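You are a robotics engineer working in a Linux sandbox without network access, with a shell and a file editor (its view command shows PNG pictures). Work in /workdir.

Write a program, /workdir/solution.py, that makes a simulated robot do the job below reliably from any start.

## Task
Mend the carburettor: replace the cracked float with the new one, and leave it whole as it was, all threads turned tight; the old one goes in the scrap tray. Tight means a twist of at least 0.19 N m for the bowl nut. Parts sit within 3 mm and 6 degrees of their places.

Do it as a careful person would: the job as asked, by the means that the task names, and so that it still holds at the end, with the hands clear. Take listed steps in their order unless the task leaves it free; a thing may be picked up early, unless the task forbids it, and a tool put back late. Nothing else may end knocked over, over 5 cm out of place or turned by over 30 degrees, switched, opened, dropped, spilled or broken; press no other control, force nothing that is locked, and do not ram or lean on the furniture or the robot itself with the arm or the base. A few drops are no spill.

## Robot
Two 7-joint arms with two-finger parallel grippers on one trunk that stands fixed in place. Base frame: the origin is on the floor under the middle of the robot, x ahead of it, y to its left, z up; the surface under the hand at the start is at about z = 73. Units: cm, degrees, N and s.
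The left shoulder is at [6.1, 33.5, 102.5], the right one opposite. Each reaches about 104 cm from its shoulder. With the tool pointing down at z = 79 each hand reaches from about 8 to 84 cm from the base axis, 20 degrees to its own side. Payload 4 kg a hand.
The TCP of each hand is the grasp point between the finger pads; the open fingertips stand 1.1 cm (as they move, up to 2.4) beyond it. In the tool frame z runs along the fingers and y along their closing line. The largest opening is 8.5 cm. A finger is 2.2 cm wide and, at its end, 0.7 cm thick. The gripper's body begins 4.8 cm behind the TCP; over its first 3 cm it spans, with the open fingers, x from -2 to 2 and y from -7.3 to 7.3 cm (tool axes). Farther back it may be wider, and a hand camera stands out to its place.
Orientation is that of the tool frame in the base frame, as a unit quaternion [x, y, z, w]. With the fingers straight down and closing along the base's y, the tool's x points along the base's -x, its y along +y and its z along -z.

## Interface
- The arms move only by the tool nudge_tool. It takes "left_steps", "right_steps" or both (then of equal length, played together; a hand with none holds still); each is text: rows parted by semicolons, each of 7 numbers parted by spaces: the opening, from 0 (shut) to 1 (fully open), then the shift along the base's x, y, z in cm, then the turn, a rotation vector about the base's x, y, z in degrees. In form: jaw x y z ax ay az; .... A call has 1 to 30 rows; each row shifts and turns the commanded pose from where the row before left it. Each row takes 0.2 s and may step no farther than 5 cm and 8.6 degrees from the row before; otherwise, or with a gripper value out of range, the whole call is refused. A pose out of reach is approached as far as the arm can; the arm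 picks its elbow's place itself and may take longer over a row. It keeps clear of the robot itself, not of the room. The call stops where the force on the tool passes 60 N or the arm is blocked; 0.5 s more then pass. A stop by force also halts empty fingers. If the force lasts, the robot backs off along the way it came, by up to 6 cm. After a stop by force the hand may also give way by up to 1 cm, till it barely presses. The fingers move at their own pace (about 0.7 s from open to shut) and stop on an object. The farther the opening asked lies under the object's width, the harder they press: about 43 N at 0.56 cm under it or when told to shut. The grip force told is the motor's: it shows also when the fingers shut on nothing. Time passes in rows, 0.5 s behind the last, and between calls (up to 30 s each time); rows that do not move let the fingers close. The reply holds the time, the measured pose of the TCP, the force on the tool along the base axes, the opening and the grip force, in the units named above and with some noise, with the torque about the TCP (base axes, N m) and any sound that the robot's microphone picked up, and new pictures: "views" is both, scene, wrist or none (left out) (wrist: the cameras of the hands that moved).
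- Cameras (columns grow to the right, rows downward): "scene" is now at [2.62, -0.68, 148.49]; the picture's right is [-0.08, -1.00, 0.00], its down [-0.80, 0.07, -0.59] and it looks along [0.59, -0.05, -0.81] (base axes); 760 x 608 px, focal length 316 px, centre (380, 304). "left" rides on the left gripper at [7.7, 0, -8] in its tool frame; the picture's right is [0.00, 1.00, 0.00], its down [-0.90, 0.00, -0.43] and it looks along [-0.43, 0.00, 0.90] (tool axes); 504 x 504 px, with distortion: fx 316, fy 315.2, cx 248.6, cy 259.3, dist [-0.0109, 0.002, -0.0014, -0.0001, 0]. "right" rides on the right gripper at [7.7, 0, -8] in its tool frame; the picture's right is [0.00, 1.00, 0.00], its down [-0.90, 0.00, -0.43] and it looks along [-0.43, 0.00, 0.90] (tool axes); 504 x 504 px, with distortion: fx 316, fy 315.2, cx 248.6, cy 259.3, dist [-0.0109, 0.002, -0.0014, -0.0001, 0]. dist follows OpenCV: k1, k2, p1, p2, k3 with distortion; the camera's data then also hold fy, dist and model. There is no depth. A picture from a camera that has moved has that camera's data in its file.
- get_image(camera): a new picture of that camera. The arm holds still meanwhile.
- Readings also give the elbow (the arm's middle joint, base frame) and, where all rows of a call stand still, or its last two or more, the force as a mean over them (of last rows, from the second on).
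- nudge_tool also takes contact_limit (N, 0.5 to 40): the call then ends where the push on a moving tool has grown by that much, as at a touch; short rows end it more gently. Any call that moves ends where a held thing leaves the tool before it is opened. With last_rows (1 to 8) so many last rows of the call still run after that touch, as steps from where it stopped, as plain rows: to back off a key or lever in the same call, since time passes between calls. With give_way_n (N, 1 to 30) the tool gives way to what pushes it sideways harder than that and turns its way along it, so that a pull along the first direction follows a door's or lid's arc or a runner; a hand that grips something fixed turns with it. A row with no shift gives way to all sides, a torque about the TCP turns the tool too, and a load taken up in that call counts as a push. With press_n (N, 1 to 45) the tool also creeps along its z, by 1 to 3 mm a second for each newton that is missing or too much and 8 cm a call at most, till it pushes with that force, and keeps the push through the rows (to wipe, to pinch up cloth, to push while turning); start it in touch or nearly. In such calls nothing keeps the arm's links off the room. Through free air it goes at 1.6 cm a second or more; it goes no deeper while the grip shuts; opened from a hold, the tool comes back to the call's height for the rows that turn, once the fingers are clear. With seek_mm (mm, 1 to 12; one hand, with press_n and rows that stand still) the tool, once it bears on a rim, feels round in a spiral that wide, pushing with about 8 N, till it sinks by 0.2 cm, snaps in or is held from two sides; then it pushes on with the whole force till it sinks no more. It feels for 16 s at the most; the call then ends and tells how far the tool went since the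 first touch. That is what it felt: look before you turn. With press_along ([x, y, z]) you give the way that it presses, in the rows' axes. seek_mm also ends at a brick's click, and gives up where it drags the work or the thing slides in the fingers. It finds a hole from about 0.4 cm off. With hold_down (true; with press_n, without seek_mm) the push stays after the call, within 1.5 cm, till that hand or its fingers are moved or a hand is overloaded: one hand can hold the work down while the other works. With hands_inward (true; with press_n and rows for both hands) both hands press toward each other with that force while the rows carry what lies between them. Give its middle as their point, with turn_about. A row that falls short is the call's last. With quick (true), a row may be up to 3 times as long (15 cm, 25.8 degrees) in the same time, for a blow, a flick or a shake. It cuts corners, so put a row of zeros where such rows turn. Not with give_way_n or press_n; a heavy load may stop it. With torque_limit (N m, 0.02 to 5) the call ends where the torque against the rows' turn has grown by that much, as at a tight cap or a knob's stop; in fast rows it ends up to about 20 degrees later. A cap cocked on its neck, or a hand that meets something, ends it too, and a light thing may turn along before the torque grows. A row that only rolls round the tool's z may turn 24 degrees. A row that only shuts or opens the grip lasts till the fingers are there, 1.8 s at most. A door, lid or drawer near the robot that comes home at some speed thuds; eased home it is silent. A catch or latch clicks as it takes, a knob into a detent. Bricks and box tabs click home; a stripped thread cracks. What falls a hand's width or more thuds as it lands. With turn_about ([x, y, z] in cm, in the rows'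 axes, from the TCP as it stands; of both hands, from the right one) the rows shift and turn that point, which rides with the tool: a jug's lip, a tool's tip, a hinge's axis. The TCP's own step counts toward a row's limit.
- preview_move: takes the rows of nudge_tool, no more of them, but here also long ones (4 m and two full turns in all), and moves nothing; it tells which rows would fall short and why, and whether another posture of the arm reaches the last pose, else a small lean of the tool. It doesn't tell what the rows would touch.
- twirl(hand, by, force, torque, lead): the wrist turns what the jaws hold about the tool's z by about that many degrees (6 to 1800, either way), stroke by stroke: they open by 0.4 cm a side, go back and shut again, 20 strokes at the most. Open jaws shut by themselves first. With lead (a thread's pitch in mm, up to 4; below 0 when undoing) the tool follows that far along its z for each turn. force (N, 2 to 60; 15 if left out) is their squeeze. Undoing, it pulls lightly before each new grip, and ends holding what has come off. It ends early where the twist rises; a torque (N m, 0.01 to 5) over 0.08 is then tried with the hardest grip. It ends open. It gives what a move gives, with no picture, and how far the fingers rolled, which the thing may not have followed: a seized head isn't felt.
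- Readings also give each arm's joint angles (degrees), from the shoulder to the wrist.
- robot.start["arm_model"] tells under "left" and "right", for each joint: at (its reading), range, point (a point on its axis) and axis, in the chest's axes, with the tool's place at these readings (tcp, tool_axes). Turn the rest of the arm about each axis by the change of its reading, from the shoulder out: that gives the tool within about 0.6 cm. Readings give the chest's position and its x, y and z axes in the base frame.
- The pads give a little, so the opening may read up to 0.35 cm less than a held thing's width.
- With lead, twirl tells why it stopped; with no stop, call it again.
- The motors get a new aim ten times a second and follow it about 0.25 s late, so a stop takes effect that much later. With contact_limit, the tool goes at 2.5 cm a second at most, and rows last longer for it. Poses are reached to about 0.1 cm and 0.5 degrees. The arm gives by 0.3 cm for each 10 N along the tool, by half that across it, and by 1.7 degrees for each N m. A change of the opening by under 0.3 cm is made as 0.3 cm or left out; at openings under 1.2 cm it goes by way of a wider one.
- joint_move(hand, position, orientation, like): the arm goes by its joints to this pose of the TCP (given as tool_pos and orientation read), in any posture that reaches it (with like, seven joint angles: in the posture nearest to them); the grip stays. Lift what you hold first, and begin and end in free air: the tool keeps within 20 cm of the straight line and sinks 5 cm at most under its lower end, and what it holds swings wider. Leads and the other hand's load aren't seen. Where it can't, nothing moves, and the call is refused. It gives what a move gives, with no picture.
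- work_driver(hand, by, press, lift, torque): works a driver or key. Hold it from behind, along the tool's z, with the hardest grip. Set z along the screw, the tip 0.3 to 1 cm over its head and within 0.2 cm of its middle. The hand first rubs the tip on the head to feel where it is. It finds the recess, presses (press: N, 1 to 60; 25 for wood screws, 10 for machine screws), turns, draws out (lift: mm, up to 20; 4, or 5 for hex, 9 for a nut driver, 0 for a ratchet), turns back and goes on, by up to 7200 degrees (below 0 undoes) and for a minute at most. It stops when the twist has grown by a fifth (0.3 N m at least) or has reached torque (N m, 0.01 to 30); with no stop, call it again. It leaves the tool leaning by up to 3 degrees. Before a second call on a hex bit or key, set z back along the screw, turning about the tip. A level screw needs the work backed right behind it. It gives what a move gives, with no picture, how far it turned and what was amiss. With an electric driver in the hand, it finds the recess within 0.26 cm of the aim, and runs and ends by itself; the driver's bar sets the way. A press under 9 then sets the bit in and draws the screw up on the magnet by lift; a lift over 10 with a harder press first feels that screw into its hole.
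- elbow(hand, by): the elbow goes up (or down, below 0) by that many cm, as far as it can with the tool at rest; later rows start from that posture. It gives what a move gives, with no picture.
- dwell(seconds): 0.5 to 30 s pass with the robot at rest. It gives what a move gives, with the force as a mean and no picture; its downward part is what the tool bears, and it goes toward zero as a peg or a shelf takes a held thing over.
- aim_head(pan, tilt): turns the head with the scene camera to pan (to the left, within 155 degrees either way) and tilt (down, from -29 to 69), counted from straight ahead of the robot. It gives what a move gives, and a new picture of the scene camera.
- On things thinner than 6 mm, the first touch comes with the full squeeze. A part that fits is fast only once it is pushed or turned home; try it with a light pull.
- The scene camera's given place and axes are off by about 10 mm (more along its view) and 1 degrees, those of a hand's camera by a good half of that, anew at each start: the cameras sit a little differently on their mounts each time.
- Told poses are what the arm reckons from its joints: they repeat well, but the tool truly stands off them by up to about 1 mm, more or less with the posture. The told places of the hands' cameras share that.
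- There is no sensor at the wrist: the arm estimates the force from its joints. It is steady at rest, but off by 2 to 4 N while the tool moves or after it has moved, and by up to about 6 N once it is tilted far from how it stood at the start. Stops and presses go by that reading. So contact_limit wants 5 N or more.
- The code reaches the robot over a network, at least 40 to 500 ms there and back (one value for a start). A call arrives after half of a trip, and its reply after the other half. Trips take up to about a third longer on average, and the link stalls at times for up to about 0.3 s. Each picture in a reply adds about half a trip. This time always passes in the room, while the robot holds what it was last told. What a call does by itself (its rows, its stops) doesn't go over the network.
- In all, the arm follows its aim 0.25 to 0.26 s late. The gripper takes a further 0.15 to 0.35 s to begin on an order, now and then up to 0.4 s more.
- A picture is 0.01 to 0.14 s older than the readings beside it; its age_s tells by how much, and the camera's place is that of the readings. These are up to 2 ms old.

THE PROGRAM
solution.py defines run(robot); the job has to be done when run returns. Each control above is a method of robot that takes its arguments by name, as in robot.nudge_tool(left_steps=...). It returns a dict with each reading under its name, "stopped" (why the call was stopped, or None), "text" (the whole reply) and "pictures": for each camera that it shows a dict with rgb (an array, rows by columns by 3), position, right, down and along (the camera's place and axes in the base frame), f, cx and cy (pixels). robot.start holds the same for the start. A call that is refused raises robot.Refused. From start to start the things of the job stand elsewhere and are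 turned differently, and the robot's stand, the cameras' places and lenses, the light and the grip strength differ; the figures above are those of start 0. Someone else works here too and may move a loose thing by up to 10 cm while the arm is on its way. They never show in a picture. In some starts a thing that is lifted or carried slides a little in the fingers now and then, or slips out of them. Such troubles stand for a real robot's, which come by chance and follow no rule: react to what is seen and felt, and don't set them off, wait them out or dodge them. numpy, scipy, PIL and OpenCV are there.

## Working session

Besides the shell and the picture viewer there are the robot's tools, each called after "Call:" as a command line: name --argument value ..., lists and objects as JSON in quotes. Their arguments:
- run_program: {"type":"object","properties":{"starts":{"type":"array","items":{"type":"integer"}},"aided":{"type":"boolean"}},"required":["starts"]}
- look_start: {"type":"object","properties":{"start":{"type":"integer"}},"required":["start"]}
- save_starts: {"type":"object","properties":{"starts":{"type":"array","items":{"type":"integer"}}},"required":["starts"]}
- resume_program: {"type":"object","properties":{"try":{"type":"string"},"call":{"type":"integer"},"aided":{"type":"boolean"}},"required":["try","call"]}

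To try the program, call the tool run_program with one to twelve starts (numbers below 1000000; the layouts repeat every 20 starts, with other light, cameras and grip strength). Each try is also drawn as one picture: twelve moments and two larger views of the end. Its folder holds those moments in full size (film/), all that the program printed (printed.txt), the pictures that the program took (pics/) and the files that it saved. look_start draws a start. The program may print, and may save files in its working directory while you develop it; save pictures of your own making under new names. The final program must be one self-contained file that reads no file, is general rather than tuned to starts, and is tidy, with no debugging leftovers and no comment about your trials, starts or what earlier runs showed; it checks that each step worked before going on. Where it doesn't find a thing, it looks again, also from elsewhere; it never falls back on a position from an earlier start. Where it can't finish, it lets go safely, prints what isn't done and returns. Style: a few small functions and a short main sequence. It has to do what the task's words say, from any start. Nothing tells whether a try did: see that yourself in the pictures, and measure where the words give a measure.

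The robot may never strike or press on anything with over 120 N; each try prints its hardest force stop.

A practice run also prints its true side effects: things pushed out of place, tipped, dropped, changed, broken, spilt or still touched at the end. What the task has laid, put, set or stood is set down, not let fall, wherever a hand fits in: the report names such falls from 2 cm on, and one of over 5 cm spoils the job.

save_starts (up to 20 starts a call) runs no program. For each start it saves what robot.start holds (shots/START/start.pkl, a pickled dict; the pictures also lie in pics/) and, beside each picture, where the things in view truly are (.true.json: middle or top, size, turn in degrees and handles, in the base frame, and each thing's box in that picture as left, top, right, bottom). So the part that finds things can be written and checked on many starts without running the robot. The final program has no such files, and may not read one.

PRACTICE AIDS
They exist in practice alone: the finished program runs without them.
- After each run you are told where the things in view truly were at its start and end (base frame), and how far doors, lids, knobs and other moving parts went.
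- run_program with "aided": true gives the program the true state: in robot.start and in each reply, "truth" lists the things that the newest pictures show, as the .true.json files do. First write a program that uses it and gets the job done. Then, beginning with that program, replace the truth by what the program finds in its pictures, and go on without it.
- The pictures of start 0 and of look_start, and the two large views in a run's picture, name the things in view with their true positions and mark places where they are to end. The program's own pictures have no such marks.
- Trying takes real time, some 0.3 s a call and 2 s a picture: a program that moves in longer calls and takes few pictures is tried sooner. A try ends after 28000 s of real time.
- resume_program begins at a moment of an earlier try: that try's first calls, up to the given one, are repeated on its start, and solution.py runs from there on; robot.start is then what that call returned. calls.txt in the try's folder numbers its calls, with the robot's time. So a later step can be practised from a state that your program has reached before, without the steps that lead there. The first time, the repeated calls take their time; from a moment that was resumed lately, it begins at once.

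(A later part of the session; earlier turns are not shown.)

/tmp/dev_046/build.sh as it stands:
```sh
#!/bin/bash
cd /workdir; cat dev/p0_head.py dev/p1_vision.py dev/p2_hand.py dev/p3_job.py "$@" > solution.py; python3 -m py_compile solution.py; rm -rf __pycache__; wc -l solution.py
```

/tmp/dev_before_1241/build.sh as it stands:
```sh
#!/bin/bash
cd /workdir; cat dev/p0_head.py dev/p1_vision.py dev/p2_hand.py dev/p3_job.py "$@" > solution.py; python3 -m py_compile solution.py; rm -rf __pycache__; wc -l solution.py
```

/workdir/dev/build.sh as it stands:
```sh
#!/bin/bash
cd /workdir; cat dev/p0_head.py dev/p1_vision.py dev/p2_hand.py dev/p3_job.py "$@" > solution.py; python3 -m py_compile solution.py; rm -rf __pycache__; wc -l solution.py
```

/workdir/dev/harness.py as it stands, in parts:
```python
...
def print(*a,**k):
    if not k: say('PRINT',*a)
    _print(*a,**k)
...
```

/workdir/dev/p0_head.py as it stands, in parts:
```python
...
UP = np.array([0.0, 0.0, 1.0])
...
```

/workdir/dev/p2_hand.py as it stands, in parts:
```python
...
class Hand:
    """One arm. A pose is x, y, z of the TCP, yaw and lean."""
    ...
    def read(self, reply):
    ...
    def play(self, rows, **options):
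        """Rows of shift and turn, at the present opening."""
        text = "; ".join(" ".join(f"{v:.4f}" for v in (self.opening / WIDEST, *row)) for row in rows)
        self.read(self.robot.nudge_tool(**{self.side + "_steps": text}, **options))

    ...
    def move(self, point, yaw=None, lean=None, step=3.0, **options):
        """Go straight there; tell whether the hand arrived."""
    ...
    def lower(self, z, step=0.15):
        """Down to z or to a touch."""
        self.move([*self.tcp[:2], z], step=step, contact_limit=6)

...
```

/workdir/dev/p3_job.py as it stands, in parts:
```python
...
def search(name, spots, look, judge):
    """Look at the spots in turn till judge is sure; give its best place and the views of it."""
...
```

View /workdir/runs/061_start35415/film.png

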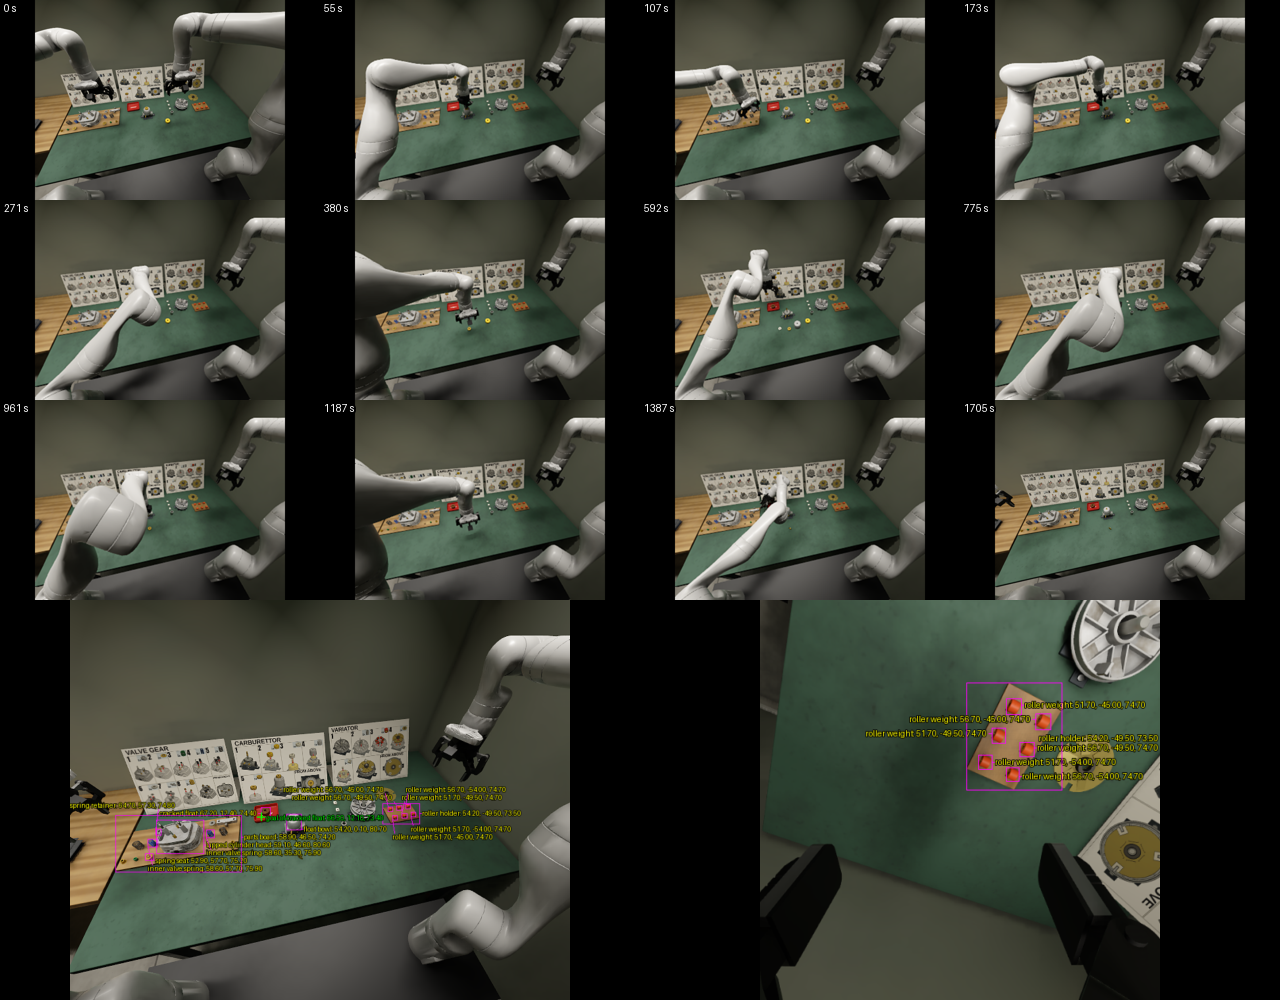

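```bash
cd /workdir; cat runs/061_start35415/printed.txt | head -30; python3 - <<'EOF'
import glob,json,numpy as np
d='/workdir/runs/061_start35415'
F=sorted(glob.glob(d+'/pics/*_left.json'),key=lambda f:int(f.split('/')[-1].split('_')[0]))
calls=[l.split() for l in open(d+'/calls.txt')]
G=[c for c in calls if c[3]=='get_image']
print(len(F),len(G))
out=[]
for k,(f,c) in enumerate(zip(F[1:],G)):
    j=json.load(open(f)); p=np.array(j['position']); a=np.array(j['along']); hit=p+a*(74-p[2])/a[2]
    out.append(f"{f.split('/')[-1][:-10]}:c{c[0]}@{float(c[1]):.0f}s({hit[0]:.0f},{hit[1]:.0f},z{p[2]:.0f})")
print(' '.join(out))
print([ (c[0],c[1],c[3]) for c in calls if c[3] not in('get_image','nudge_tool')])
EOF
```

```text
bowl nut: the fingers did not close on it
bowl nut: something is in the fingers' way
bowl nut: something is in the fingers' way
bowl nut: something is in the fingers' way
bowl nut: something is in the fingers' way
bowl nut: something is in the fingers' way
bowl nut: something is in the fingers' way
bowl nut: something is in the fingers' way
bowl nut: something is in the fingers' way
bowl nut: the fingers did not close on it
bowl nut: the fingers did not close on it
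Stopped, as the bowl nut could not be brought to its place. Not done: tighten the nut, see that the cracked float is still in the tray.
232 231
005:c4@10s(48,1,z111) 007:c6@11s(51,10,z111) 010:c8@18s(54,1,z106) 012:c10@22s(45,4,z107) 015:c12@26s(47,-6,z107) 017:c14@28s(55,-2,z98) 020:c16@31s(53,-0,z98) 022:c18@34s(55,2,z98) 025:c20@37s(56,-0,z98) 039:c30@70s(54,-1,z98) 042:c32@74s(53,1,z98) 044:c34@78s(56,1,z98) 047:c36@82s(69,2,z98) 049:c38@86s(63,4,z98) 052:c40@90s(67,-0,z98) 054:c42@95s(54,14,z98) 057:c44@99s(53,17,z98) 059:c46@103s(56,17,z98) 062:c48@107s(53,27,z98) 064:c50@111s(50,26,z98) 067:c52@115s(52,24,z98) 069:c54@121s(53,-17,z98) 072:c56@125s(51,-12,z98) 075:c58@129s(56,-16,z98) 077:c60@133s(47,-15,z98) 080:c62@137s(45,-14,z98) 082:c64@141s(44,-17,z98) 085:c66@145s(54,-1,z98) 087:c68@149s(53,1,z98) 090:c70@153s(56,1,z98) 092:c72@156s(67,10,z98) 094:c74@160s(64,11,z98) 097:c76@164s(66,8,z98) 185:c152@325s(54,-1,z98) 187:c154@329s(53,2,z98) 189:c156@333s(56,1,z98) 192:c158@338s(40,0,z98) 194:c160@342s(37,2,z98) 196:c162@346s(38,-1,z98) 200:c166@353s(51,2,z98) 216:c180@380s(43,1,z98) 218:c182@384s(40,2,z98) 220:c184@388s(40,-1,z98) 222:c186@395s(54,-1,z98) 224:c188@400s(53,1,z98) 227:c190@404s(56,1,z98) 229:c192@410s(40,0,z98) 231:c194@414s(37,1,z98) 233:c196@418s(38,-1,z98) 237:c200@425s(53,1,z94) 253:c214@450s(45,-7,z98) 255:c216@455s(42,-5,z98) 257:c218@459s(42,-8,z98) 259:c220@465s(54,-1,z98) 261:c222@469s(53,1,z98) 263:c224@473s(56,1,z98) 266:c226@478s(40,0,z98) 268:c228@482s(38,2,z98) 270:c230@486s(38,-1,z98) 274:c234@492s(52,2,z96) 289:c248@518s(45,8,z98) 291:c250@522s(42,9,z98) 293:c252@526s(43,6,z98) 296:c254@531s(54,-1,z98) 298:c256@535s(53,1,z98) 300:c258@540s(56,1,z98) 302:c260@546s(68,13,z98) 304:c262@551s(65,13,z98) 306:c264@555s(67,11,z98) 311:c268@562s(53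,1,z94) 325:c282@588s(68,13,z98) 328:c284@592s(65,13,z98) 330:c286@596s(66,10,z98) 332:c288@602s(67,10,z98) 334:c290@607s(65,13,z98) 336:c292@611s(68,13,z98) 338:c294@615s(47,-15,z98) 340:c296@619s(45,-14,z98) 342:c298@623s(44,-17,z98) 347:c302@634s(46,-16,z88) 362:c316@664s(56,1,z98) 364:c318@668s(53,1,z98) 366:c320@672s(54,-1,z98) 368:c322@677s(43,6,z98) 370:c324@681s(42,9,z98) 372:c326@685s(45,8,z98) 377:c330@696s(44,7,z88) 391:c344@723s(56,1,z98) 393:c346@727s(53,1,z98) 395:c348@731s(54,-1,z98) 414:c366@767s(45,-6,z98) 416:c368@771s(42,-5,z98) 419:c370@775s(42,-8,z98) 423:c374@786s(43,-7,z89) 438:c388@818s(56,1,z98) 440:c390@822s(53,1,z98) 442:c392@826s(54,-1,z98) 444:c394@832s(41,-1,z98) 446:c396@836s(41,2,z98) 448:c398@840s(43,1,z98) 452:c402@852s(42,-0,z88) 462:c411@868s(43,1,z98) 464:c413@872s(40,2,z98) 466:c415@876s(41,-1,z98) 468:c417@882s(48,3,z98) 470:c419@886s(47,6,z98) 472:c421@890s(50,5,z98) 474:c423@896s(40,0,z98) 476:c425@900s(38,1,z98) 478:c427@904s(38,-1,z98) 484:c432@916s(47,4,z87) 498:c446@947s(43,0,z98) 500:c448@952s(40,1,z98) 502:c450@956s(41,-1,z98) 507:c454@967s(42,-1,z88) 520:c467@990s(56,1,z98) 522:c469@995s(53,1,z98) 524:c471@999s(54,-2,z98) 526:c473@1005s(67,10,z98) 528:c475@1009s(65,13,z98) 531:c477@1013s(68,13,z98) 533:c479@1020s(40,0,z98) 535:c481@1024s(37,2,z98) 537:c483@1028s(38,-1,z98) 541:c487@1035s(67,27,z89) 549:c495@1046s(67,22,z98) 551:c497@1050s(65,24,z98) 553:c499@1054s(68,24,z98) 555:c501@1060s(55,37,z98) 557:c503@1064s(52,35,z98) 560:c505@1068s(54,34,z98) 562:c507@1076s(38,-1,z98) 564:c509@1080s(38,2,z98) 566:c511@1084s(40,0,z98) 572:c517@1098s(55,37,z90) 589:c533@1130s(43,0,z98) 591:c535@1134s(40,2,z98) 593:c537@1138s(41,-1,z98) 595:c539@1144s(37,-1,z98) 597:c541@1148s(36,2,z98) 599:c543@1152s(39,0,z98) 601:c545@1158s(56,1,z98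) 603:c547@1162s(53,2,z98) 605:c549@1166s(54,-1,z98) 607:c551@1172s(67,10,z98) 609:c553@1176s(65,13,z98) 611:c555@1180s(68,13,z98) 614:c557@1188s(40,0,z98) 616:c559@1192s(38,1,z98) 618:c561@1196s(38,-1,z98) 622:c565@1204s(67,27,z89) 630:c573@1216s(67,22,z98) 632:c575@1221s(65,24,z98) 634:c577@1225s(68,24,z98) 636:c579@1231s(68,13,z98) 638:c581@1235s(65,13,z98) 640:c583@1239s(66,10,z98) 642:c585@1247s(38,-1,z98) 645:c587@1251s(37,2,z98) 647:c589@1255s(40,0,z98) 652:c594@1267s(67,26,z89) 660:c602@1277s(68,23,z98) 662:c604@1281s(65,25,z98) 664:c606@1285s(68,26,z98) 666:c608@1291s(68,13,z98) 668:c610@1295s(66,13,z98) 670:c612@1299s(67,10,z98) 672:c614@1306s(38,-1,z98) 674:c616@1311s(37,2,z98) 676:c618@1316s(40,0,z98) 682:c623@1328s(67,26,z89) 690:c631@1338s(67,23,z98) 692:c633@1342s(66,25,z98) 694:c635@1346s(68,26,z98) 696:c637@1352s(68,13,z98) 698:c639@1356s(65,13,z98) 700:c641@1360s(67,10,z98) 702:c643@1367s(38,-1,z98) 704:c645@1371s(38,2,z98) 706:c647@1375s(40,0,z98) 712:c652@1388s(67,27,z90) 720:c660@1399s(67,22,z98) 722:c662@1403s(66,24,z98) 724:c664@1407s(68,25,z98) 726:c666@1413s(68,13,z98) 728:c668@1417s(65,13,z98) 730:c670@1421s(67,10,z98) 732:c672@1428s(38,-1,z98) 734:c674@1433s(38,2,z98) 736:c676@1437s(40,0,z98) 741:c681@1450s(67,26,z89) 750:c689@1462s(67,22,z98) 752:c691@1466s(65,24,z98) 754:c693@1470s(68,25,z98) 756:c695@1476s(68,13,z98) 758:c697@1481s(65,13,z98) 760:c699@1485s(67,10,z98) 762:c701@1492s(38,-1,z98) 764:c703@1496s(38,2,z98) 766:c705@1500s(40,0,z98) 770:c709@1508s(67,11,z89) 778:c717@1521s(68,13,z98) 780:c719@1525s(65,13,z98) 782:c721@1529s(67,10,z98) 784:c723@1535s(67,23,z98) 787:c725@1540s(65,25,z98) 789:c727@1544s(68,26,z98) 791:c729@1551s(40,0,z98) 793:c731@1556s(38,2,z98) 795:c733@1560s(38,-2,z98) 799:c737@1567s(67,11,z88) 807:c745@1581s(69,13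,z98) 809:c747@1585s(65,12,z98) 811:c749@1589s(67,10,z98) 813:c751@1595s(67,23,z98) 815:c753@1599s(65,26,z98) 817:c755@1603s(68,26,z98) 819:c757@1611s(40,0,z98) 821:c759@1615s(38,2,z98) 823:c761@1619s(38,-1,z98) 828:c765@1626s(67,12,z89) 837:c774@1642s(68,13,z98) 839:c776@1646s(66,13,z98) 841:c778@1650s(67,10,z98) 843:c780@1656s(67,23,z98) 845:c782@1660s(65,25,z98) 847:c784@1664s(68,26,z98) 849:c786@1671s(40,0,z98) 851:c788@1675s(38,2,z98) 853:c790@1679s(38,-1,z98) 857:c794@1687s(68,11,z91)
[('1', '2.4', 'joint_move'), ('2', '4.6', 'joint_move')]
```

```bash
cd /workdir; cat > /tmp/sheet.py <<'EOF'
import sys,glob,cv2,numpy as np
d=sys.argv[1]; ims=[]
for n in sys.argv[2:]:
    f=[f for f in glob.glob(f'/workdir/runs/{d}/pics/{int(n):03d}_*.png')][0]
    im=cv2.resize(cv2.imread(f)[30:450,40:460],(315,315),interpolation=cv2.INTER_AREA); cv2.putText(im,n,(4,16),0,.55,(255,0,255),2); ims.append(im)
while len(ims)%4: ims.append(ims[0]*0)
cv2.imwrite('/tmp/m.png',np.vstack([np.hstack(ims[i:i+4]) for i in range(0,len(ims),4)]))
EOF
python3 /tmp/sheet.py 061_start35415 448 452 462 468 470 472 484 498 500 502 507 520 522 524 533 535; sed -n '398,470p' runs/061_start35415/calls.txt | awk '{printf "%s:%s%s ",$1,$2,($4=="get_image"?"I":"")}'
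```

```text
398:840.4I 399:845.6 400:849.9 401:851.7 402:851.8I 403:853.2 404:856.3 405:857.9 406:859.5 407:861.2 408:862.8 409:863.6 410:867.9 411:868.0I 412:872.1 413:872.2I 414:876.1 415:876.2I 416:881.9 417:882.0I 418:886.1 419:886.2I 420:890.2 421:890.3I 422:896.1 423:896.2I 424:900.1 425:900.2I 426:904.3 427:904.5I 428:906.2 429:913.0 430:913.8 431:916.2 432:916.3I 433:917.9 434:920.9 435:922.3 436:923.7 437:925.3 438:929.3 439:930.5 440:935.9 441:937.3 442:939.7 443:941.9 444:942.7 445:947.0 446:947.1I 447:952.0 448:952.1I 449:956.0 450:956.1I 451:961.3 452:965.0 453:966.8 454:967.0I 455:968.3 456:971.3 457:972.7 458:974.0 459:976.2 460:978.5 461:981.5 462:982.7 463:983.5 464:985.4 465:986.2 466:990.4 467:990.5I 468:994.6 469:994.7I 470:998.6 
```

View /tmp/m.png

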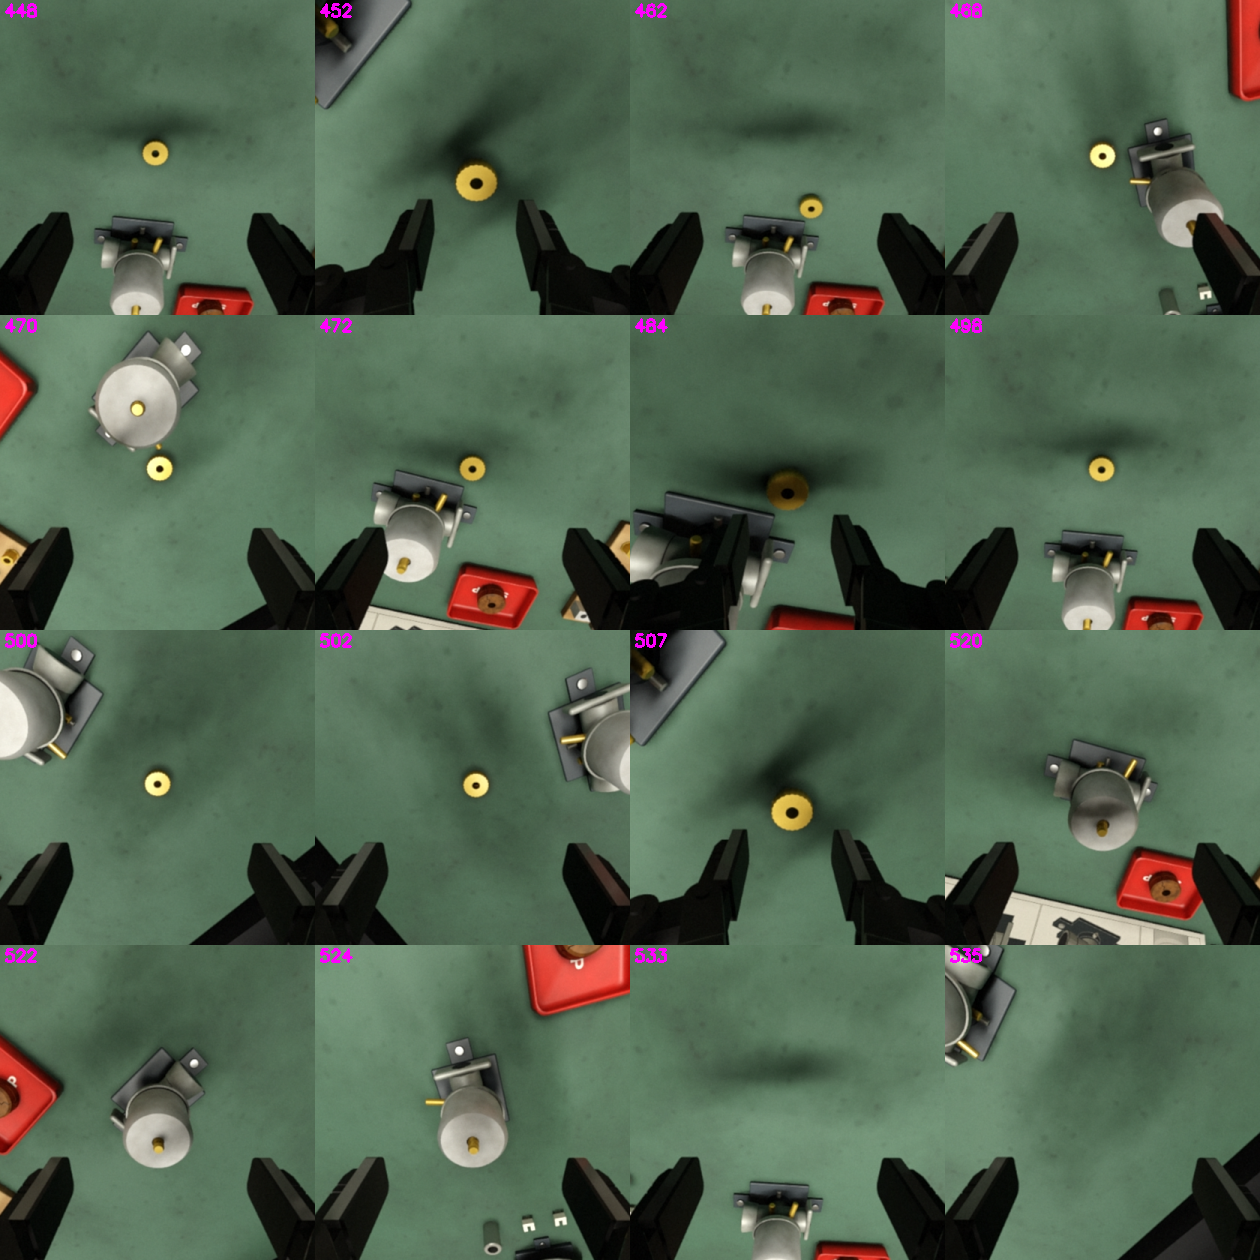

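```bash
cd /workdir; cat > solution.py <<'EOF'
def run(robot):
    s=robot.start
    print({k:s[k] for k in ('t','stopped','left_tool_pos','left_orientation','left_ft_force','left_gripper_width','left_gripper_force')})
    print([l for l in s['text'].split('\n') if 'sound' in l or 'stop' in l or 'seek' in l])
    r=robot.get_image(camera='left'); print([(t['name'],t['centre'],t['tilt']) for t in r['truth'] if 'centre' in t and t['name'] in('bowl nut','float bowl')])
EOF
```

```text
(no output)
```

Call:
resume_program --try "061_start35415" --call 460 --aided true

```text
start 35415: the program ran to its end; ended at 979 s after 1 calls; force stops 0; side effects: carb nut is still touched; picture: runs/062_start35415/film.png
truly, at the start (base frame, cm): new float middle [45.1, -15.6, 74.0], turned -77.0 degrees; float bowl middle [54.2, 0.0, 80.7], turned -90.0 degrees; bowl nut middle [54.2, 0.0, 83.6], turned -90.0 degrees; scrap tray top [66.2, 12.0, 73.4], turned -90.0 degrees; flange nut middle [52.9, 26.0, 74.8], turned -90.0 degrees; stem seal middle [52.9, 30.5, 74.8], turned -90.0 degrees; outer valve spring middle [58.6, 30.0, 75.9], turned -90.0 degrees; spring seat middle [52.9, 35.3, 75.2], turned -90.0 degrees; inner valve spring middle [58.6, 35.3, 75.9], turned -90.0 degrees; rocker carrier middle [64.5, 28.2, 75.1], turned -90.0 degrees; variator boss middle [51.7, -21.0, 74.9], turned -90.0 degrees; spring retainer middle [64.7, 35.7, 74.8], turned -90.0 degrees; lapped cylinder head middle [59.1, 46.6, 80.6], turned -90.0 degrees; scrap tray middle [66.2, 12.0, 74.2], turned -90.0 degrees; plate slide middle [57.2, -20.9, 73.8], turned -90.0 degrees; plate slide middle [61.7, -20.9, 73.8], turned -90.0 degrees
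truly, at the end (base frame, cm): float bowl middle [54.2, 0.1, 80.7], turned -132.0 degrees; bowl nut middle [54.4, 0.1, 85.7], turned -3.0 degrees; cracked float middle [66.3, 12.1, 74.4], turned -144.0 degrees; scrap tray top [66.2, 12.0, 73.4], turned -90.0 degrees; scrap tray middle [66.2, 12.0, 74.2], turned -90.0 degrees; variator boss middle [51.7, -21.0, 74.9], turned -90.0 degrees; plate slide middle [57.2, -20.9, 73.8], turned -90.0 degrees; plate slide middle [61.7, -20.9, 73.8], turned -90.0 degrees; flange nut middle [52.9, 26.0, 74.8], turned -90.0 degrees; leaflet middle [83.8, 1.4, 86.3], turned -93.0 degrees; roller weight middle [51.7, -54.0, 74.7], turned -90.0 degrees; roller weight middle [51.7, -49.5, 74.7], turned -90.0 degrees; rocker carrier middle [64.5, 28.2, 75.1], turned -90.0 degrees; outer valve spring middle [58.6, 30.0, 75.9], turned -90.0 degrees; roller weight middle [51.7, -45.0, 74.7], turned -90.0 degrees; stem seal middle [52.9, 30.5, 74.8], turned -90.0 degrees
{'t': 978.5, 'stopped': None, 'left_tool_pos': [54.35, 0.0, 87.41], 'left_orientation': [0.954, -0.298, 0.003, -0.001], 'left_ft_force': [-1.7, 0.8, -1.9], 'left_gripper_width': 2.77, 'left_gripper_force': 43.7}
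[]
[('float bowl', [54.2, 0.1, 80.7], 0), ('bowl nut', [54.4, 0.1, 85.7], 0)]
```

Call:
resume_program --try "061_start35415" --call 461 --aided true

```text
start 35415: the program ran to its end; ended at 982 s after 1 calls; force stops 0; side effects: carb nut is still touched; picture: runs/063_start35415/film.png
truly, at the start (base frame, cm): new float middle [45.1, -15.6, 74.0], turned -77.0 degrees; float bowl middle [54.2, 0.0, 80.7], turned -90.0 degrees; bowl nut middle [54.2, 0.0, 83.6], turned -90.0 degrees; scrap tray top [66.2, 12.0, 73.4], turned -90.0 degrees; flange nut middle [52.9, 26.0, 74.8], turned -90.0 degrees; stem seal middle [52.9, 30.5, 74.8], turned -90.0 degrees; outer valve spring middle [58.6, 30.0, 75.9], turned -90.0 degrees; spring seat middle [52.9, 35.3, 75.2], turned -90.0 degrees; inner valve spring middle [58.6, 35.3, 75.9], turned -90.0 degrees; rocker carrier middle [64.5, 28.2, 75.1], turned -90.0 degrees; variator boss middle [51.7, -21.0, 74.9], turned -90.0 degrees; spring retainer middle [64.7, 35.7, 74.8], turned -90.0 degrees; lapped cylinder head middle [59.1, 46.6, 80.6], turned -90.0 degrees; scrap tray middle [66.2, 12.0, 74.2], turned -90.0 degrees; plate slide middle [57.2, -20.9, 73.8], turned -90.0 degrees; plate slide middle [61.7, -20.9, 73.8], turned -90.0 degrees
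truly, at the end (base frame, cm): float bowl middle [54.2, 0.1, 80.7], turned -132.0 degrees; bowl nut middle [54.3, 0.0, 84.6], turned -3.0 degrees; cracked float middle [66.3, 12.1, 74.4], turned -144.0 degrees; scrap tray top [66.2, 12.0, 73.4], turned -90.0 degrees; scrap tray middle [66.2, 12.0, 74.2], turned -90.0 degrees; variator boss middle [51.7, -21.0, 74.9], turned -90.0 degrees; plate slide middle [57.2, -20.9, 73.8], turned -90.0 degrees; plate slide middle [61.7, -20.9, 73.8], turned -90.0 degrees; flange nut middle [52.9, 26.0, 74.8], turned -90.0 degrees; leaflet middle [83.8, 1.4, 86.3], turned -93.0 degrees; rocker carrier middle [64.5, 28.2, 75.1], turned -90.0 degrees; outer valve spring middle [58.6, 30.0, 75.9], turned -90.0 degrees; roller weight middle [51.7, -54.0, 74.7], turned -90.0 degrees; roller weight middle [51.7, -49.5, 74.7], turned -90.0 degrees; stem seal middle [52.9, 30.5, 74.8], turned -90.0 degrees; roller weight middle [51.7, -45.0, 74.7], turned -90.0 degrees
{'t': 981.5, 'stopped': "stopped in row 11 (left hand): the force on the tool changed by as much as was asked; the commanded pose now lies on the row's line, as far along as the tool got", 'left_tool_pos': [54.22, -0.01, 86.22], 'left_orientation': [0.955, -0.298, 0.001, 0.001], 'left_ft_force': [-1.9, -0.2, -1.7], 'left_gripper_width': 2.77, 'left_gripper_force': 43.7}
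["stopped in row 11 (left hand): the force on the tool changed by as much as was asked; the commanded pose now lies on the row's line, as far along as the tool got"]
[('float bowl', [54.2, 0.1, 80.7], 0), ('bowl nut', [54.3, 0.0, 84.6], 0)]
```

Call:
resume_program --try "061_start35415" --call 462 --aided true

```text
start 35415: the program ran to its end; ended at 983 s after 1 calls; force stops 0; side effects: carb nut on the floor; picture: runs/064_start35415/film.png
truly, at the start (base frame, cm): new float middle [45.1, -15.6, 74.0], turned -77.0 degrees; float bowl middle [54.2, 0.0, 80.7], turned -90.0 degrees; bowl nut middle [54.2, 0.0, 83.6], turned -90.0 degrees; scrap tray top [66.2, 12.0, 73.4], turned -90.0 degrees; flange nut middle [52.9, 26.0, 74.8], turned -90.0 degrees; stem seal middle [52.9, 30.5, 74.8], turned -90.0 degrees; outer valve spring middle [58.6, 30.0, 75.9], turned -90.0 degrees; spring seat middle [52.9, 35.3, 75.2], turned -90.0 degrees; inner valve spring middle [58.6, 35.3, 75.9], turned -90.0 degrees; rocker carrier middle [64.5, 28.2, 75.1], turned -90.0 degrees; variator boss middle [51.7, -21.0, 74.9], turned -90.0 degrees; spring retainer middle [64.7, 35.7, 74.8], turned -90.0 degrees; lapped cylinder head middle [59.1, 46.6, 80.6], turned -90.0 degrees; scrap tray middle [66.2, 12.0, 74.2], turned -90.0 degrees; plate slide middle [57.2, -20.9, 73.8], turned -90.0 degrees; plate slide middle [61.7, -20.9, 73.8], turned -90.0 degrees
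truly, at the end (base frame, cm): float bowl middle [54.2, 0.1, 80.7], turned -132.0 degrees; bowl nut middle [35.1, 32.8, 74.4], turned 114.0 degrees; cracked float middle [66.3, 12.1, 74.4], turned -144.0 degrees; scrap tray top [66.2, 12.0, 73.4], turned -90.0 degrees; scrap tray middle [66.2, 12.0, 74.2], turned -90.0 degrees; variator boss middle [51.7, -21.0, 74.9], turned -90.0 degrees; plate slide middle [57.2, -20.9, 73.8], turned -90.0 degrees; plate slide middle [61.7, -20.9, 73.8], turned -90.0 degrees; flange nut middle [52.9, 26.0, 74.8], turned -90.0 degrees; leaflet middle [83.8, 1.4, 86.3], turned -93.0 degrees; rocker carrier middle [64.5, 28.2, 75.1], turned -90.0 degrees; outer valve spring middle [58.6, 30.0, 75.9], turned -90.0 degrees; roller weight middle [51.7, -54.0, 74.7], turned -90.0 degrees; roller weight middle [51.7, -49.5, 74.7], turned -90.0 degrees; stem seal middle [52.9, 30.5, 74.8], turned -90.0 degrees; roller weight middle [51.7, -45.0, 74.7], turned -90.0 degrees
{'t': 982.7, 'stopped': None, 'left_tool_pos': [54.37, 0.04, 86.27], 'left_orientation': [0.955, -0.298, 0.001, 0.001], 'left_ft_force': [-1.2, 0.4, -1.1], 'left_gripper_width': 3.82, 'left_gripper_force': 0.1}
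[]
[('float bowl', [54.2, 0.1, 80.7], 0), ('bowl nut', [37.0, 28.5, 74.4], 90)]
```

```bash
cd /workdir; cp dev/final_v2.py solution.py
```

```text
(no output)
```

```bash
cd /workdir; python3 - <<'EOF'
import glob,re,numpy as np,collections
S=collections.defaultdict(list)
for d in [d for a in ('033','034','046','060') for d in sorted(glob.glob(f'runs/{a}_*'))]:
    try: L=open(d+'/dev.txt').read().split('\n')
    except: continue
    for i,l in enumerate(L):
        m=re.search(r'put (.*) (True|False) miss \[(.*)\]',l)
        if not m: continue
        nxt=next((x for x in L[i+1:i+3] if ' part ' in x),None)
        if not nxt: continue
        c=np.array(re.search(r'\d\.\d\d \[(.*?)\]',nxt)[1].split(),float)
        if c[2]<77: continue
        e=re.search(r'err \[(.*?)\]',nxt); z=c[2]-float(e[1].split()[2]) if e else np.nan
        seek='sank' in L[i-1] or 'stop nudge' in L[i-1]
        S[m[1]].append('%s%.2f>%.1f'%('s' if seek else '',float(m[3].split()[2]),z))
for k,v in S.items(): print(k,' '.join(sorted(v)))
EOF
grep -h "seek_mm" runs/060_*/calls.log | cut -c1-330 | head -8; grep -B1 -h "seek_mm" runs/060_*/calls.log | grep -v seek_mm | grep nudge | cut -c1-170 | head -8
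cat > solution.py <<'EOF'
def run(robot):
    def show(tag,r):
        g=robot.get_image(camera='left'); print(tag,r['left_tool_pos'],r['left_ft_force'],r['left_gripper_width'],(r['stopped'] or '')[:150],[(t['centre'],t['tilt']) for t in g['truth'] if 'centre' in t and t['name']=='bowl nut'])
    show('seek',robot.nudge_tool(left_steps='0 0 0 0 0 0 0; 0 0 0 0 0 0 0',press_n=8,seek_mm=4,press_along=[0,0,-1]))
    show('open',robot.nudge_tool(left_steps='0.44 0 0 0 0 0 0; 0.44 0 0 0 0 0 0'))
EOF
```

```text
new float -0.00>80.1 -0.01>80.1 -0.02>80.1 -0.03>80.1 -0.04>80.1 -0.04>80.1 -0.06>80.1 -0.11>80.1 0.02>80.1 0.02>80.1 0.02>80.1 0.03>80.1 0.05>80.1 0.05>80.1 0.06>80.1 0.06>80.1 0.06>80.1 0.06>80.1 0.06>80.1 0.07>80.1 0.07>80.1 0.07>80.1 0.07>80.1 0.09>80.1 0.10>80.1 0.11>80.1 0.11>80.1 0.12>80.1 0.16>80.1 s-0.01>80.1 s-0.02>80.1 s-0.03>80.1 s-0.03>80.1 s-0.07>80.1 s0.10>80.1
jet baffle -0.05>82.0 -0.12>82.0 0.02>82.0 0.03>82.0 0.04>82.0 0.05>82.0 0.07>82.0 0.08>82.0 0.08>82.0 0.10>82.0 0.11>82.0 0.11>82.0 0.12>82.0 0.13>82.0 0.15>82.0 0.17>82.0 0.19>82.0 0.29>82.0 s-0.02>82.0 s-0.05>82.0 s-0.07>82.0 s0.00>82.0 s0.01>82.0 s0.02>82.0 s0.05>82.0 s0.05>82.0 s0.06>82.0 s0.07>82.0 s0.07>82.0 s0.08>82.0 s0.09>82.0 s0.12>82.0 s0.13>82.0 s0.17>82.0 s0.18>82.0
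float bowl -0.03>80.7 -0.04>80.7 -0.04>80.7 -0.04>80.7 -0.05>80.7 -0.05>80.7 -0.07>80.7 -0.07>80.7 -0.09>80.7 0.00>80.7 0.00>80.7 0.01>80.7 0.01>80.7 0.02>80.7 0.03>80.7 0.03>80.7 0.03>80.7 0.03>80.7 0.04>80.7 0.05>80.7 0.05>80.7 0.06>80.7 0.06>80.7 0.06>80.7 0.07>80.7 0.07>80.7 0.10>80.7 0.10>80.7 0.11>80.7 0.11>80.7 0.11>80.7 0.12>80.7 s-0.11>80.7 s0.03>80.7 s0.07>80.7
bowl nut -0.02>84.2 -0.03>84.2 -0.05>84.2 -0.09>84.2 -0.09>84.2 -0.10>84.2 -0.10>84.2 -0.11>84.2 -0.13>84.2 0.00>84.2 0.00>84.2 0.01>84.2 0.03>84.2 0.03>84.2 0.05>84.2 0.05>84.2 0.05>84.2 0.05>84.2 0.06>84.2 0.06>84.2 0.06>84.2 0.06>84.2 0.07>84.2 0.08>84.2 0.08>84.2 0.09>84.2 0.10>84.2 0.24>84.2 0.34>84.2 s-0.01>84.2 s-0.04>84.2 s-0.07>84.2 s0.03>84.2 s0.05>84.2
301 607 nudge 2 j0.00 [0. 0. 0. 0. 0. 0.] {'press_n': 8, 'seek_mm': 4, 'press_along': [0, 0, -1]} -> [58.94  5.08 81.63] yaw 152 z [-0.    0.01] w 3.89 F [-0.3, 0.0, 0.9] T [0.06, -0.03, 0.3] q [46.8, 56.2, 40.8, 70.1, -36.1, 66.6, 23.4] stopped in row 2 (left hand): it sank and bears again, or is held from two sides; the comman
329 662 nudge 2 j0.00 [0. 0. 0. 0. 0. 0.] {'press_n': 8, 'seek_mm': 4, 'press_along': [0, 0, -1]} -> [59.1   5.   84.07] yaw 152 z [0. 0.] w 2.27 F [-0.9, -1.4, 0.7] T [0.15, -0.15, 0.07] q [44.7, 53.1, 36.1, 68.8, -30.6, 67.2, 20.3] stopped in row 2 (left hand): it sank and bears again, or is held from two sides; the commanded 
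374 754 nudge 2 j0.00 [0. 0. 0. 0. 0. 0.] {'press_n': 8, 'seek_mm': 4, 'press_along': [0, 0, -1]} -> [59.1   4.97 82.09] yaw 151 z [-0.   -0.01] w 5.36 F [0.4, 1.5, 1.3] T [-0.39, 0.02, 0.08] q [42.9, 53.8, 32.1, 69.8, -28.8, 64.1, 19.8] stopped in row 2 (left hand): it sank and bears again, or is held from two sides; the comman
402 812 nudge 2 j0.00 [0. 0. 0. 0. 0. 0.] {'press_n': 8, 'seek_mm': 4, 'press_along': [0, 0, -1]} -> [59.17  5.01 85.98] yaw 151 z [ 0.   -0.01] w 2.66 F [0.4, -2.2, 0.1] T [-0.01, -0.04, 0.0] q [41.2, 50.3, 29.1, 67.8, -24.5, 67.5, 16.8] stopped in row 2 (left hand): it sank and bears again, or is held from two sides; the comma
326 759 nudge 2 j0.00 [0. 0. 0. 0. 0. 0.] {'press_n': 8, 'seek_mm': 4, 'press_along': [0, 0, -1]} -> [54.19 -5.04 83.95] yaw -149 z [0.01 0.01] w 2.19 F [-0.5, 1.7, 0.7] T [-0.03, -0.12, 0.13] q [3.6, 56.4, -54.2, 79.0, 47.1, 67.3, -32.3] stopped in row 2 (right hand): it sank and bears again, or is held from two sides; the comm
417 988 nudge 2 j0.00 [0. 0. 0. 0. 0. 0.] {'press_n': 8, 'seek_mm': 4, 'press_along': [0, 0, -1]} -> [54.12 -4.99 86.33] yaw -150 z [0.03 0.01] w 2.64 F [0.9, -4.9, 8.9] T [-0.01, -0.01, 0.11] q [7.6, 50.1, -44.4, 78.7, 37.3, 64.5, -27.0] 
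290 598 nudge 2 j0.00 [0. 0. 0. 0. 0. 0.] {'press_n': 8, 'seek_mm': 4, 'press_along': [0, 0, -1]} -> [58.99 10.16 81.68] yaw 156 z [ 0.18 -0.08] w 3.95 F [-0.5, -0.9, 0.8] T [0.14, -0.07, 0.21] q [29.4, 42.8, 10.4, 90.4, -12.4, 36.5, 10.6] stopped in row 2 (left hand): it sank and bears again, or is held from two sides; the comm
318 658 nudge 2 j0.00 [0. 0. 0. 0. 0. 0.] {'press_n': 8, 'seek_mm': 4, 'press_along': [0, 0, -1]} -> [59.24 10.08 83.83] yaw 157 z [ 0.02 -0.01] w 2.21 F [0.8, -2.2, 1.4] T [0.01, 0.28, 0.13] q [28.2, 46.7, 9.4, 75.4, -8.1, 57.3, 5.7] stopped in row 2 (left hand): it sank and bears again, or is held from two sides; the commanded
300 602 nudge 30 j0.00 [ 0.    0.   -4.42 -0.02  0.01  0.  ] {'contact_limit': 6} -> [59.06  4.91 84.98] yaw 152 z [0. 0.] w 3.89 F [0.4, 0.0, 0.1] T [0.1, 0.11, 0.08] q 
328 658 nudge 27 j0.00 [ 0.    0.   -4.02 -0.24  0.13  0.  ] {'contact_limit': 6} -> [59.11  4.88 86.5 ] yaw 152 z [ 0.01 -0.01] w 2.27 F [0.0, 1.4, -0.3] T [-0.32, 0.14,
373 749 nudge 16 j0.00 [ 0.    0.   -2.38  0.    0.    0.  ] {'contact_limit': 6} -> [59.06  4.78 83.42] yaw 151 z [ 0. -0.] w 5.36 F [0.9, -0.1, 0.1] T [-0.21, 0.17, 0.1
401 807 nudge 13 j0.00 [ 0.    0.   -1.89  0.    0.    0.  ] {'contact_limit': 6} -> [59.04  4.75 86.54] yaw 152 z [ 0. -0.] w 2.74 F [0.2, -1.1, 0.1] T [0.01, 0.0, 0.25]
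325 752 nudge 27 j0.00 [ 0.    0.   -4.   -0.14 -0.08  0.  ] {'contact_limit': 6} -> [54.22 -4.93 84.32] yaw -150 z [-0. -0.] w 2.25 F [-2.0, 1.0, 1.1] T [-0.01, -0.32, 0
416 971 nudge 13 j0.00 [ 0.    0.   -1.89  0.15  0.09  0.  ] {'contact_limit': 6} -> [54.22 -4.99 86.41] yaw -149 z [-0. -0.] w 2.64 F [-0.5, 0.8, 1.1] T [-0.03, -0.04, 0
289 589 nudge 21 j0.00 [ 0.    0.   -3.14  0.    0.    0.  ] {'contact_limit': 6} -> [59.21 10.1  83.72] yaw 156 z [ 0.16 -0.07] w 3.95 F [-0.6, -0.5, 2.4] T [-0.01, 0.11
317 651 nudge 27 j0.00 [ 0.    0.   -4.03 -0.27  0.12  0.  ] {'contact_limit': 6} -> [59.27 10.05 84.29] yaw 157 z [ 0. -0.] w 2.21 F [1.0, -2.3, 1.1] T [0.02, 0.26, 0.0]
```

Call:
resume_program --try "061_start35415" --call 461 --aided true

```text
start 35415: the program ran to its end; ended at 991 s after 4 calls; force stops 0; side effects: none; picture: runs/065_start35415/film.png
truly, at the start (base frame, cm): new float middle [45.1, -15.6, 74.0], turned -77.0 degrees; float bowl middle [54.2, 0.0, 80.7], turned -90.0 degrees; bowl nut middle [54.2, 0.0, 83.6], turned -90.0 degrees; scrap tray top [66.2, 12.0, 73.4], turned -90.0 degrees; flange nut middle [52.9, 26.0, 74.8], turned -90.0 degrees; stem seal middle [52.9, 30.5, 74.8], turned -90.0 degrees; outer valve spring middle [58.6, 30.0, 75.9], turned -90.0 degrees; spring seat middle [52.9, 35.3, 75.2], turned -90.0 degrees; inner valve spring middle [58.6, 35.3, 75.9], turned -90.0 degrees; rocker carrier middle [64.5, 28.2, 75.1], turned -90.0 degrees; variator boss middle [51.7, -21.0, 74.9], turned -90.0 degrees; spring retainer middle [64.7, 35.7, 74.8], turned -90.0 degrees; lapped cylinder head middle [59.1, 46.6, 80.6], turned -90.0 degrees; scrap tray middle [66.2, 12.0, 74.2], turned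 -90.0 degrees; plate slide middle [57.2, -20.9, 73.8], turned -90.0 degrees; plate slide middle [61.7, -20.9, 73.8], turned -90.0 degrees
truly, at the end (base frame, cm): float bowl middle [54.2, 0.1, 80.7], turned -132.0 degrees; bowl nut middle [54.2, 0.0, 84.2], turned -3.0 degrees; cracked float middle [66.3, 12.1, 74.4], turned -144.0 degrees; scrap tray top [66.2, 12.0, 73.4], turned -90.0 degrees; scrap tray middle [66.2, 12.0, 74.2], turned -90.0 degrees; variator boss middle [51.7, -21.0, 74.9], turned -90.0 degrees; plate slide middle [57.2, -20.9, 73.8], turned -90.0 degrees; plate slide middle [61.7, -20.9, 73.8], turned -90.0 degrees; flange nut middle [52.9, 26.0, 74.8], turned -90.0 degrees; leaflet middle [83.8, 1.4, 86.3], turned -93.0 degrees; rocker carrier middle [64.5, 28.2, 75.1], turned -90.0 degrees; outer valve spring middle [58.6, 30.0, 75.9], turned -90.0 degrees; roller weight middle [51.7, -54.0, 74.7], turned -90.0 degrees; roller weight middle [51.7, -49.5, 74.7], turned -90.0 degrees; stem seal middle [52.9, 30.5, 74.8], turned -90.0 degrees; roller weight middle [51.7, -45.0, 74.7], turned -90.0 degrees
seek [54.19, -0.07, 85.8] [-2.6, -0.6, -0.4] 2.77 stopped in row 2 (left hand): it sank and bears again, or is held from two sides; the commanded pose is now the measured one [([54.2, 0.0, 84.2], 0)]
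open [54.19, -0.07, 85.8] [-1.9, -0.2, 0.3] 3.71  [([54.2, 0.0, 84.2], 0)]
```

```bash
cd /workdir; cp dev/final_v2.py solution.py
```

```text
(no output)
```

```bash
cd /workdir; cat > dev/x.py <<'EOF'


def run(robot):
    hand=Hand(robot,'left'); hand.opening=0; replies=[]
    rd=hand.read
    def read(r): replies.append(r); rd(r)
    hand.read=read
    def nut():
        g=robot.get_image(camera='left'); t=next(t for t in g['truth'] if t['name']=='bowl nut'); return t['centre'],t['tilt']
    mid=np.array([54.19,-0.04,85.8])
    for r,a in [(0,0),(0.08,0),(0.08,180),(0.14,0),(0.14,90),(0.14,180),(0.14,270),(0.22,45),(0.22,135),(0.22,225),(0.22,315),(0.32,0),(0.32,120),(0.32,240)]:
        hand.move(hand.tcp+1.4*UP); p=mid+[r*np.cos(np.radians(a)),r*np.sin(np.radians(a)),0]
        hand.move(p+1.4*UP); hand.lower(mid[2]-0.6); z0=hand.tcp[2]-mid[2]; t0=replies[-1]['t']
        hand.play(np.zeros((2, 6)), press_n=8, seek_mm=4, press_along=[0, 0, -1])
        print(r,a,'%.2f>%.2f'%(z0,hand.tcp[2]-mid[2]),np.round(hand.tcp-mid,2)[:2],'%.0fs'%(replies[-1]['t']-t0),hand.stopped[30:75],replies[-1]['left_ft_force'],hand.width,nut())
    print(replies[-1]['text'][:600])
EOF
dev/build.sh dev/x.py
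```

```text
819 solution.py
```

Call:
resume_program --try "061_start35415" --call 461 --aided true

```text
start 35415: the program ran to its end; ended at 1218 s after 70 calls; force stops 0; side effects: carb bowl is still touched; carb nut is still touched; picture: runs/066_start35415/film.png
truly, at the start (base frame, cm): new float middle [45.1, -15.6, 74.0], turned -77.0 degrees; float bowl middle [54.2, 0.0, 80.7], turned -90.0 degrees; bowl nut middle [54.2, 0.0, 83.6], turned -90.0 degrees; scrap tray top [66.2, 12.0, 73.4], turned -90.0 degrees; flange nut middle [52.9, 26.0, 74.8], turned -90.0 degrees; stem seal middle [52.9, 30.5, 74.8], turned -90.0 degrees; outer valve spring middle [58.6, 30.0, 75.9], turned -90.0 degrees; spring seat middle [52.9, 35.3, 75.2], turned -90.0 degrees; inner valve spring middle [58.6, 35.3, 75.9], turned -90.0 degrees; rocker carrier middle [64.5, 28.2, 75.1], turned -90.0 degrees; variator boss middle [51.7, -21.0, 74.9], turned -90.0 degrees; spring retainer middle [64.7, 35.7, 74.8], turned -90.0 degrees; lapped cylinder head middle [59.1, 46.6, 80.6], turned -90.0 degrees; scrap tray middle [66.2, 12.0, 74.2], turned -90.0 degrees; plate slide middle [57.2, -20.9, 73.8], turned -90.0 degrees; plate slide middle [61.7, -20.9, 73.8], turned -90.0 degrees
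truly, at the end (base frame, cm): float bowl middle [54.2, 0.0, 80.7], turned -132.0 degrees; bowl nut middle [54.8, -1.7, 84.2], turned 1.0 degrees; cracked float middle [66.3, 12.1, 74.4], turned -144.0 degrees; scrap tray top [66.2, 12.0, 73.4], turned -90.0 degrees; scrap tray middle [66.2, 12.0, 74.2], turned -90.0 degrees; variator boss middle [51.7, -21.0, 74.9], turned -90.0 degrees; plate slide middle [57.2, -20.9, 73.8], turned -90.0 degrees; plate slide middle [61.7, -20.9, 73.8], turned -90.0 degrees; leaflet middle [83.8, 1.4, 86.3], turned -93.0 degrees; flange nut middle [52.9, 26.0, 74.8], turned -90.0 degrees; roller weight middle [51.7, -54.0, 74.7], turned -90.0 degrees; roller weight middle [51.7, -49.5, 74.7], turned -90.0 degrees; roller weight middle [51.7, -45.0, 74.7], turned -90.0 degrees; rocker carrier middle [64.5, 28.2, 75.1], turned -90.0 degrees; outer valve spring middle [58.6, 30.0, 75.9], turned -90.0 degrees; roller weight middle [56.7, -54.0, 74.7], turned -90.0 degrees
0 0 0.09>0.05 [-0.03 -0.01] 8s it sank and bears again, or is held from two  [-0.6, 0.1, -0.2] 2.77 ([54.2, 0.0, 84.2], 0)
0.08 0 0.54>-0.10 [-0.05  0.02] 18s  [-3.7, 1.0, 9.0] 2.66 ([54.2, 0.0, 84.2], 0)
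0.08 180 -0.08>-0.16 [-0.05  0.05] 17s  [-4.0, 1.3, 7.3] 2.63 ([54.2, 0.0, 84.2], 0)
0.14 0 0.21>-0.26 [-0.05  0.05] 17s  [-7.3, -10.5, 8.5] 2.63 ([54.2, 0.0, 84.2], 0)
0.14 90 -0.23>-0.24 [-0.12  0.05] 6s it sank and bears again, or is held from two  [-1.4, -0.7, 0.6] 2.63 ([54.2, 0.0, 84.2], 0)
0.14 180 -0.21>-0.23 [-0.14  0.1 ] 7s it sank and bears again, or is held from two  [0.2, 0.3, -0.4] 2.63 ([54.2, 0.0, 84.2], 0)
0.14 270 0.28>-0.25 [-0.19  0.13] 5s it sank and bears again, or is held from two  [-1.6, -0.1, -0.5] 2.63 ([54.2, 0.0, 84.2], 0)
0.22 45 0.28>-0.25 [-0.24  0.18] 4s it sank and bears again, or is held from two  [1.2, -0.4, -1.0] 2.63 ([54.2, 0.0, 84.2], 0)
0.22 135 -0.22>-0.32 [-0.27  0.22] 17s  [-4.0, -6.2, 5.4] 2.63 ([54.2, 0.0, 84.2], 0)
0.22 225 0.19>-0.31 [-0.29  0.26] 8s it sank and bears again, or is held from two  [-1.1, -0.6, -0.7] 2.63 ([54.2, 0.0, 84.2], 0)
0.22 315 0.19>-0.33 [-0.3   0.25] 7s it sank and bears again, or is held from two  [0.0, 0.1, -0.9] 2.63 ([54.2, 0.0, 84.2], 0)
0.32 0 0.19>-0.44 [1.86 0.01] 17s it sank and bears again, or is held from two  [-0.6, 0.4, -0.2] 2.63 ([56.3, -0.3, 84.1], 1)
0.32 120 -0.35>-0.40 [-0.31  0.28] 17s  [-4.3, -8.7, 7.4] 2.63 ([54.2, 0.0, 84.2], 0)
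0.32 240 0.11>-0.41 [ 0.27 -1.46] 17s  [0.9, 2.7, 4.7] 2.63 ([54.8, -1.7, 84.2], 2)
t: 1218.0
left_tool_pos: [54.46, -1.5, 85.39]
left_orientation: [0.926, -0.372, 0.055, 0.018]
left_ft_force: [0.9, 2.7, 4.7]
left_mean force: [-0.2, 0.65, 6.29]
left_ft_torque: [-0.08, 0.18, -0.01]
left_gripper_width: 2.63
left_gripper_force: 43.7
left_joint angles: [40.4, 44.0, 9.7, 78.2, -9.4, 51.9, 15.4]
left_elbow: [28.7, 14.39, 132.71]
right_tool_pos: [45.0, -52.01, 106.04]
right_orientation: [0.54, 0.842, -0.001, 0.0]
right_ft_force: [0.3, 0.1, 0.2]
right_mean force: [0.28, 0.0, 0.31]
right_ft_torque: [-0.1, 0.08, -0.02]
right_gripper_width: 8.53
right_gripper_force: 0.2
right_joint angl
```

```bash
cd /workdir; cp dev/final_v2.py solution.py
```

```text
(no output)
```

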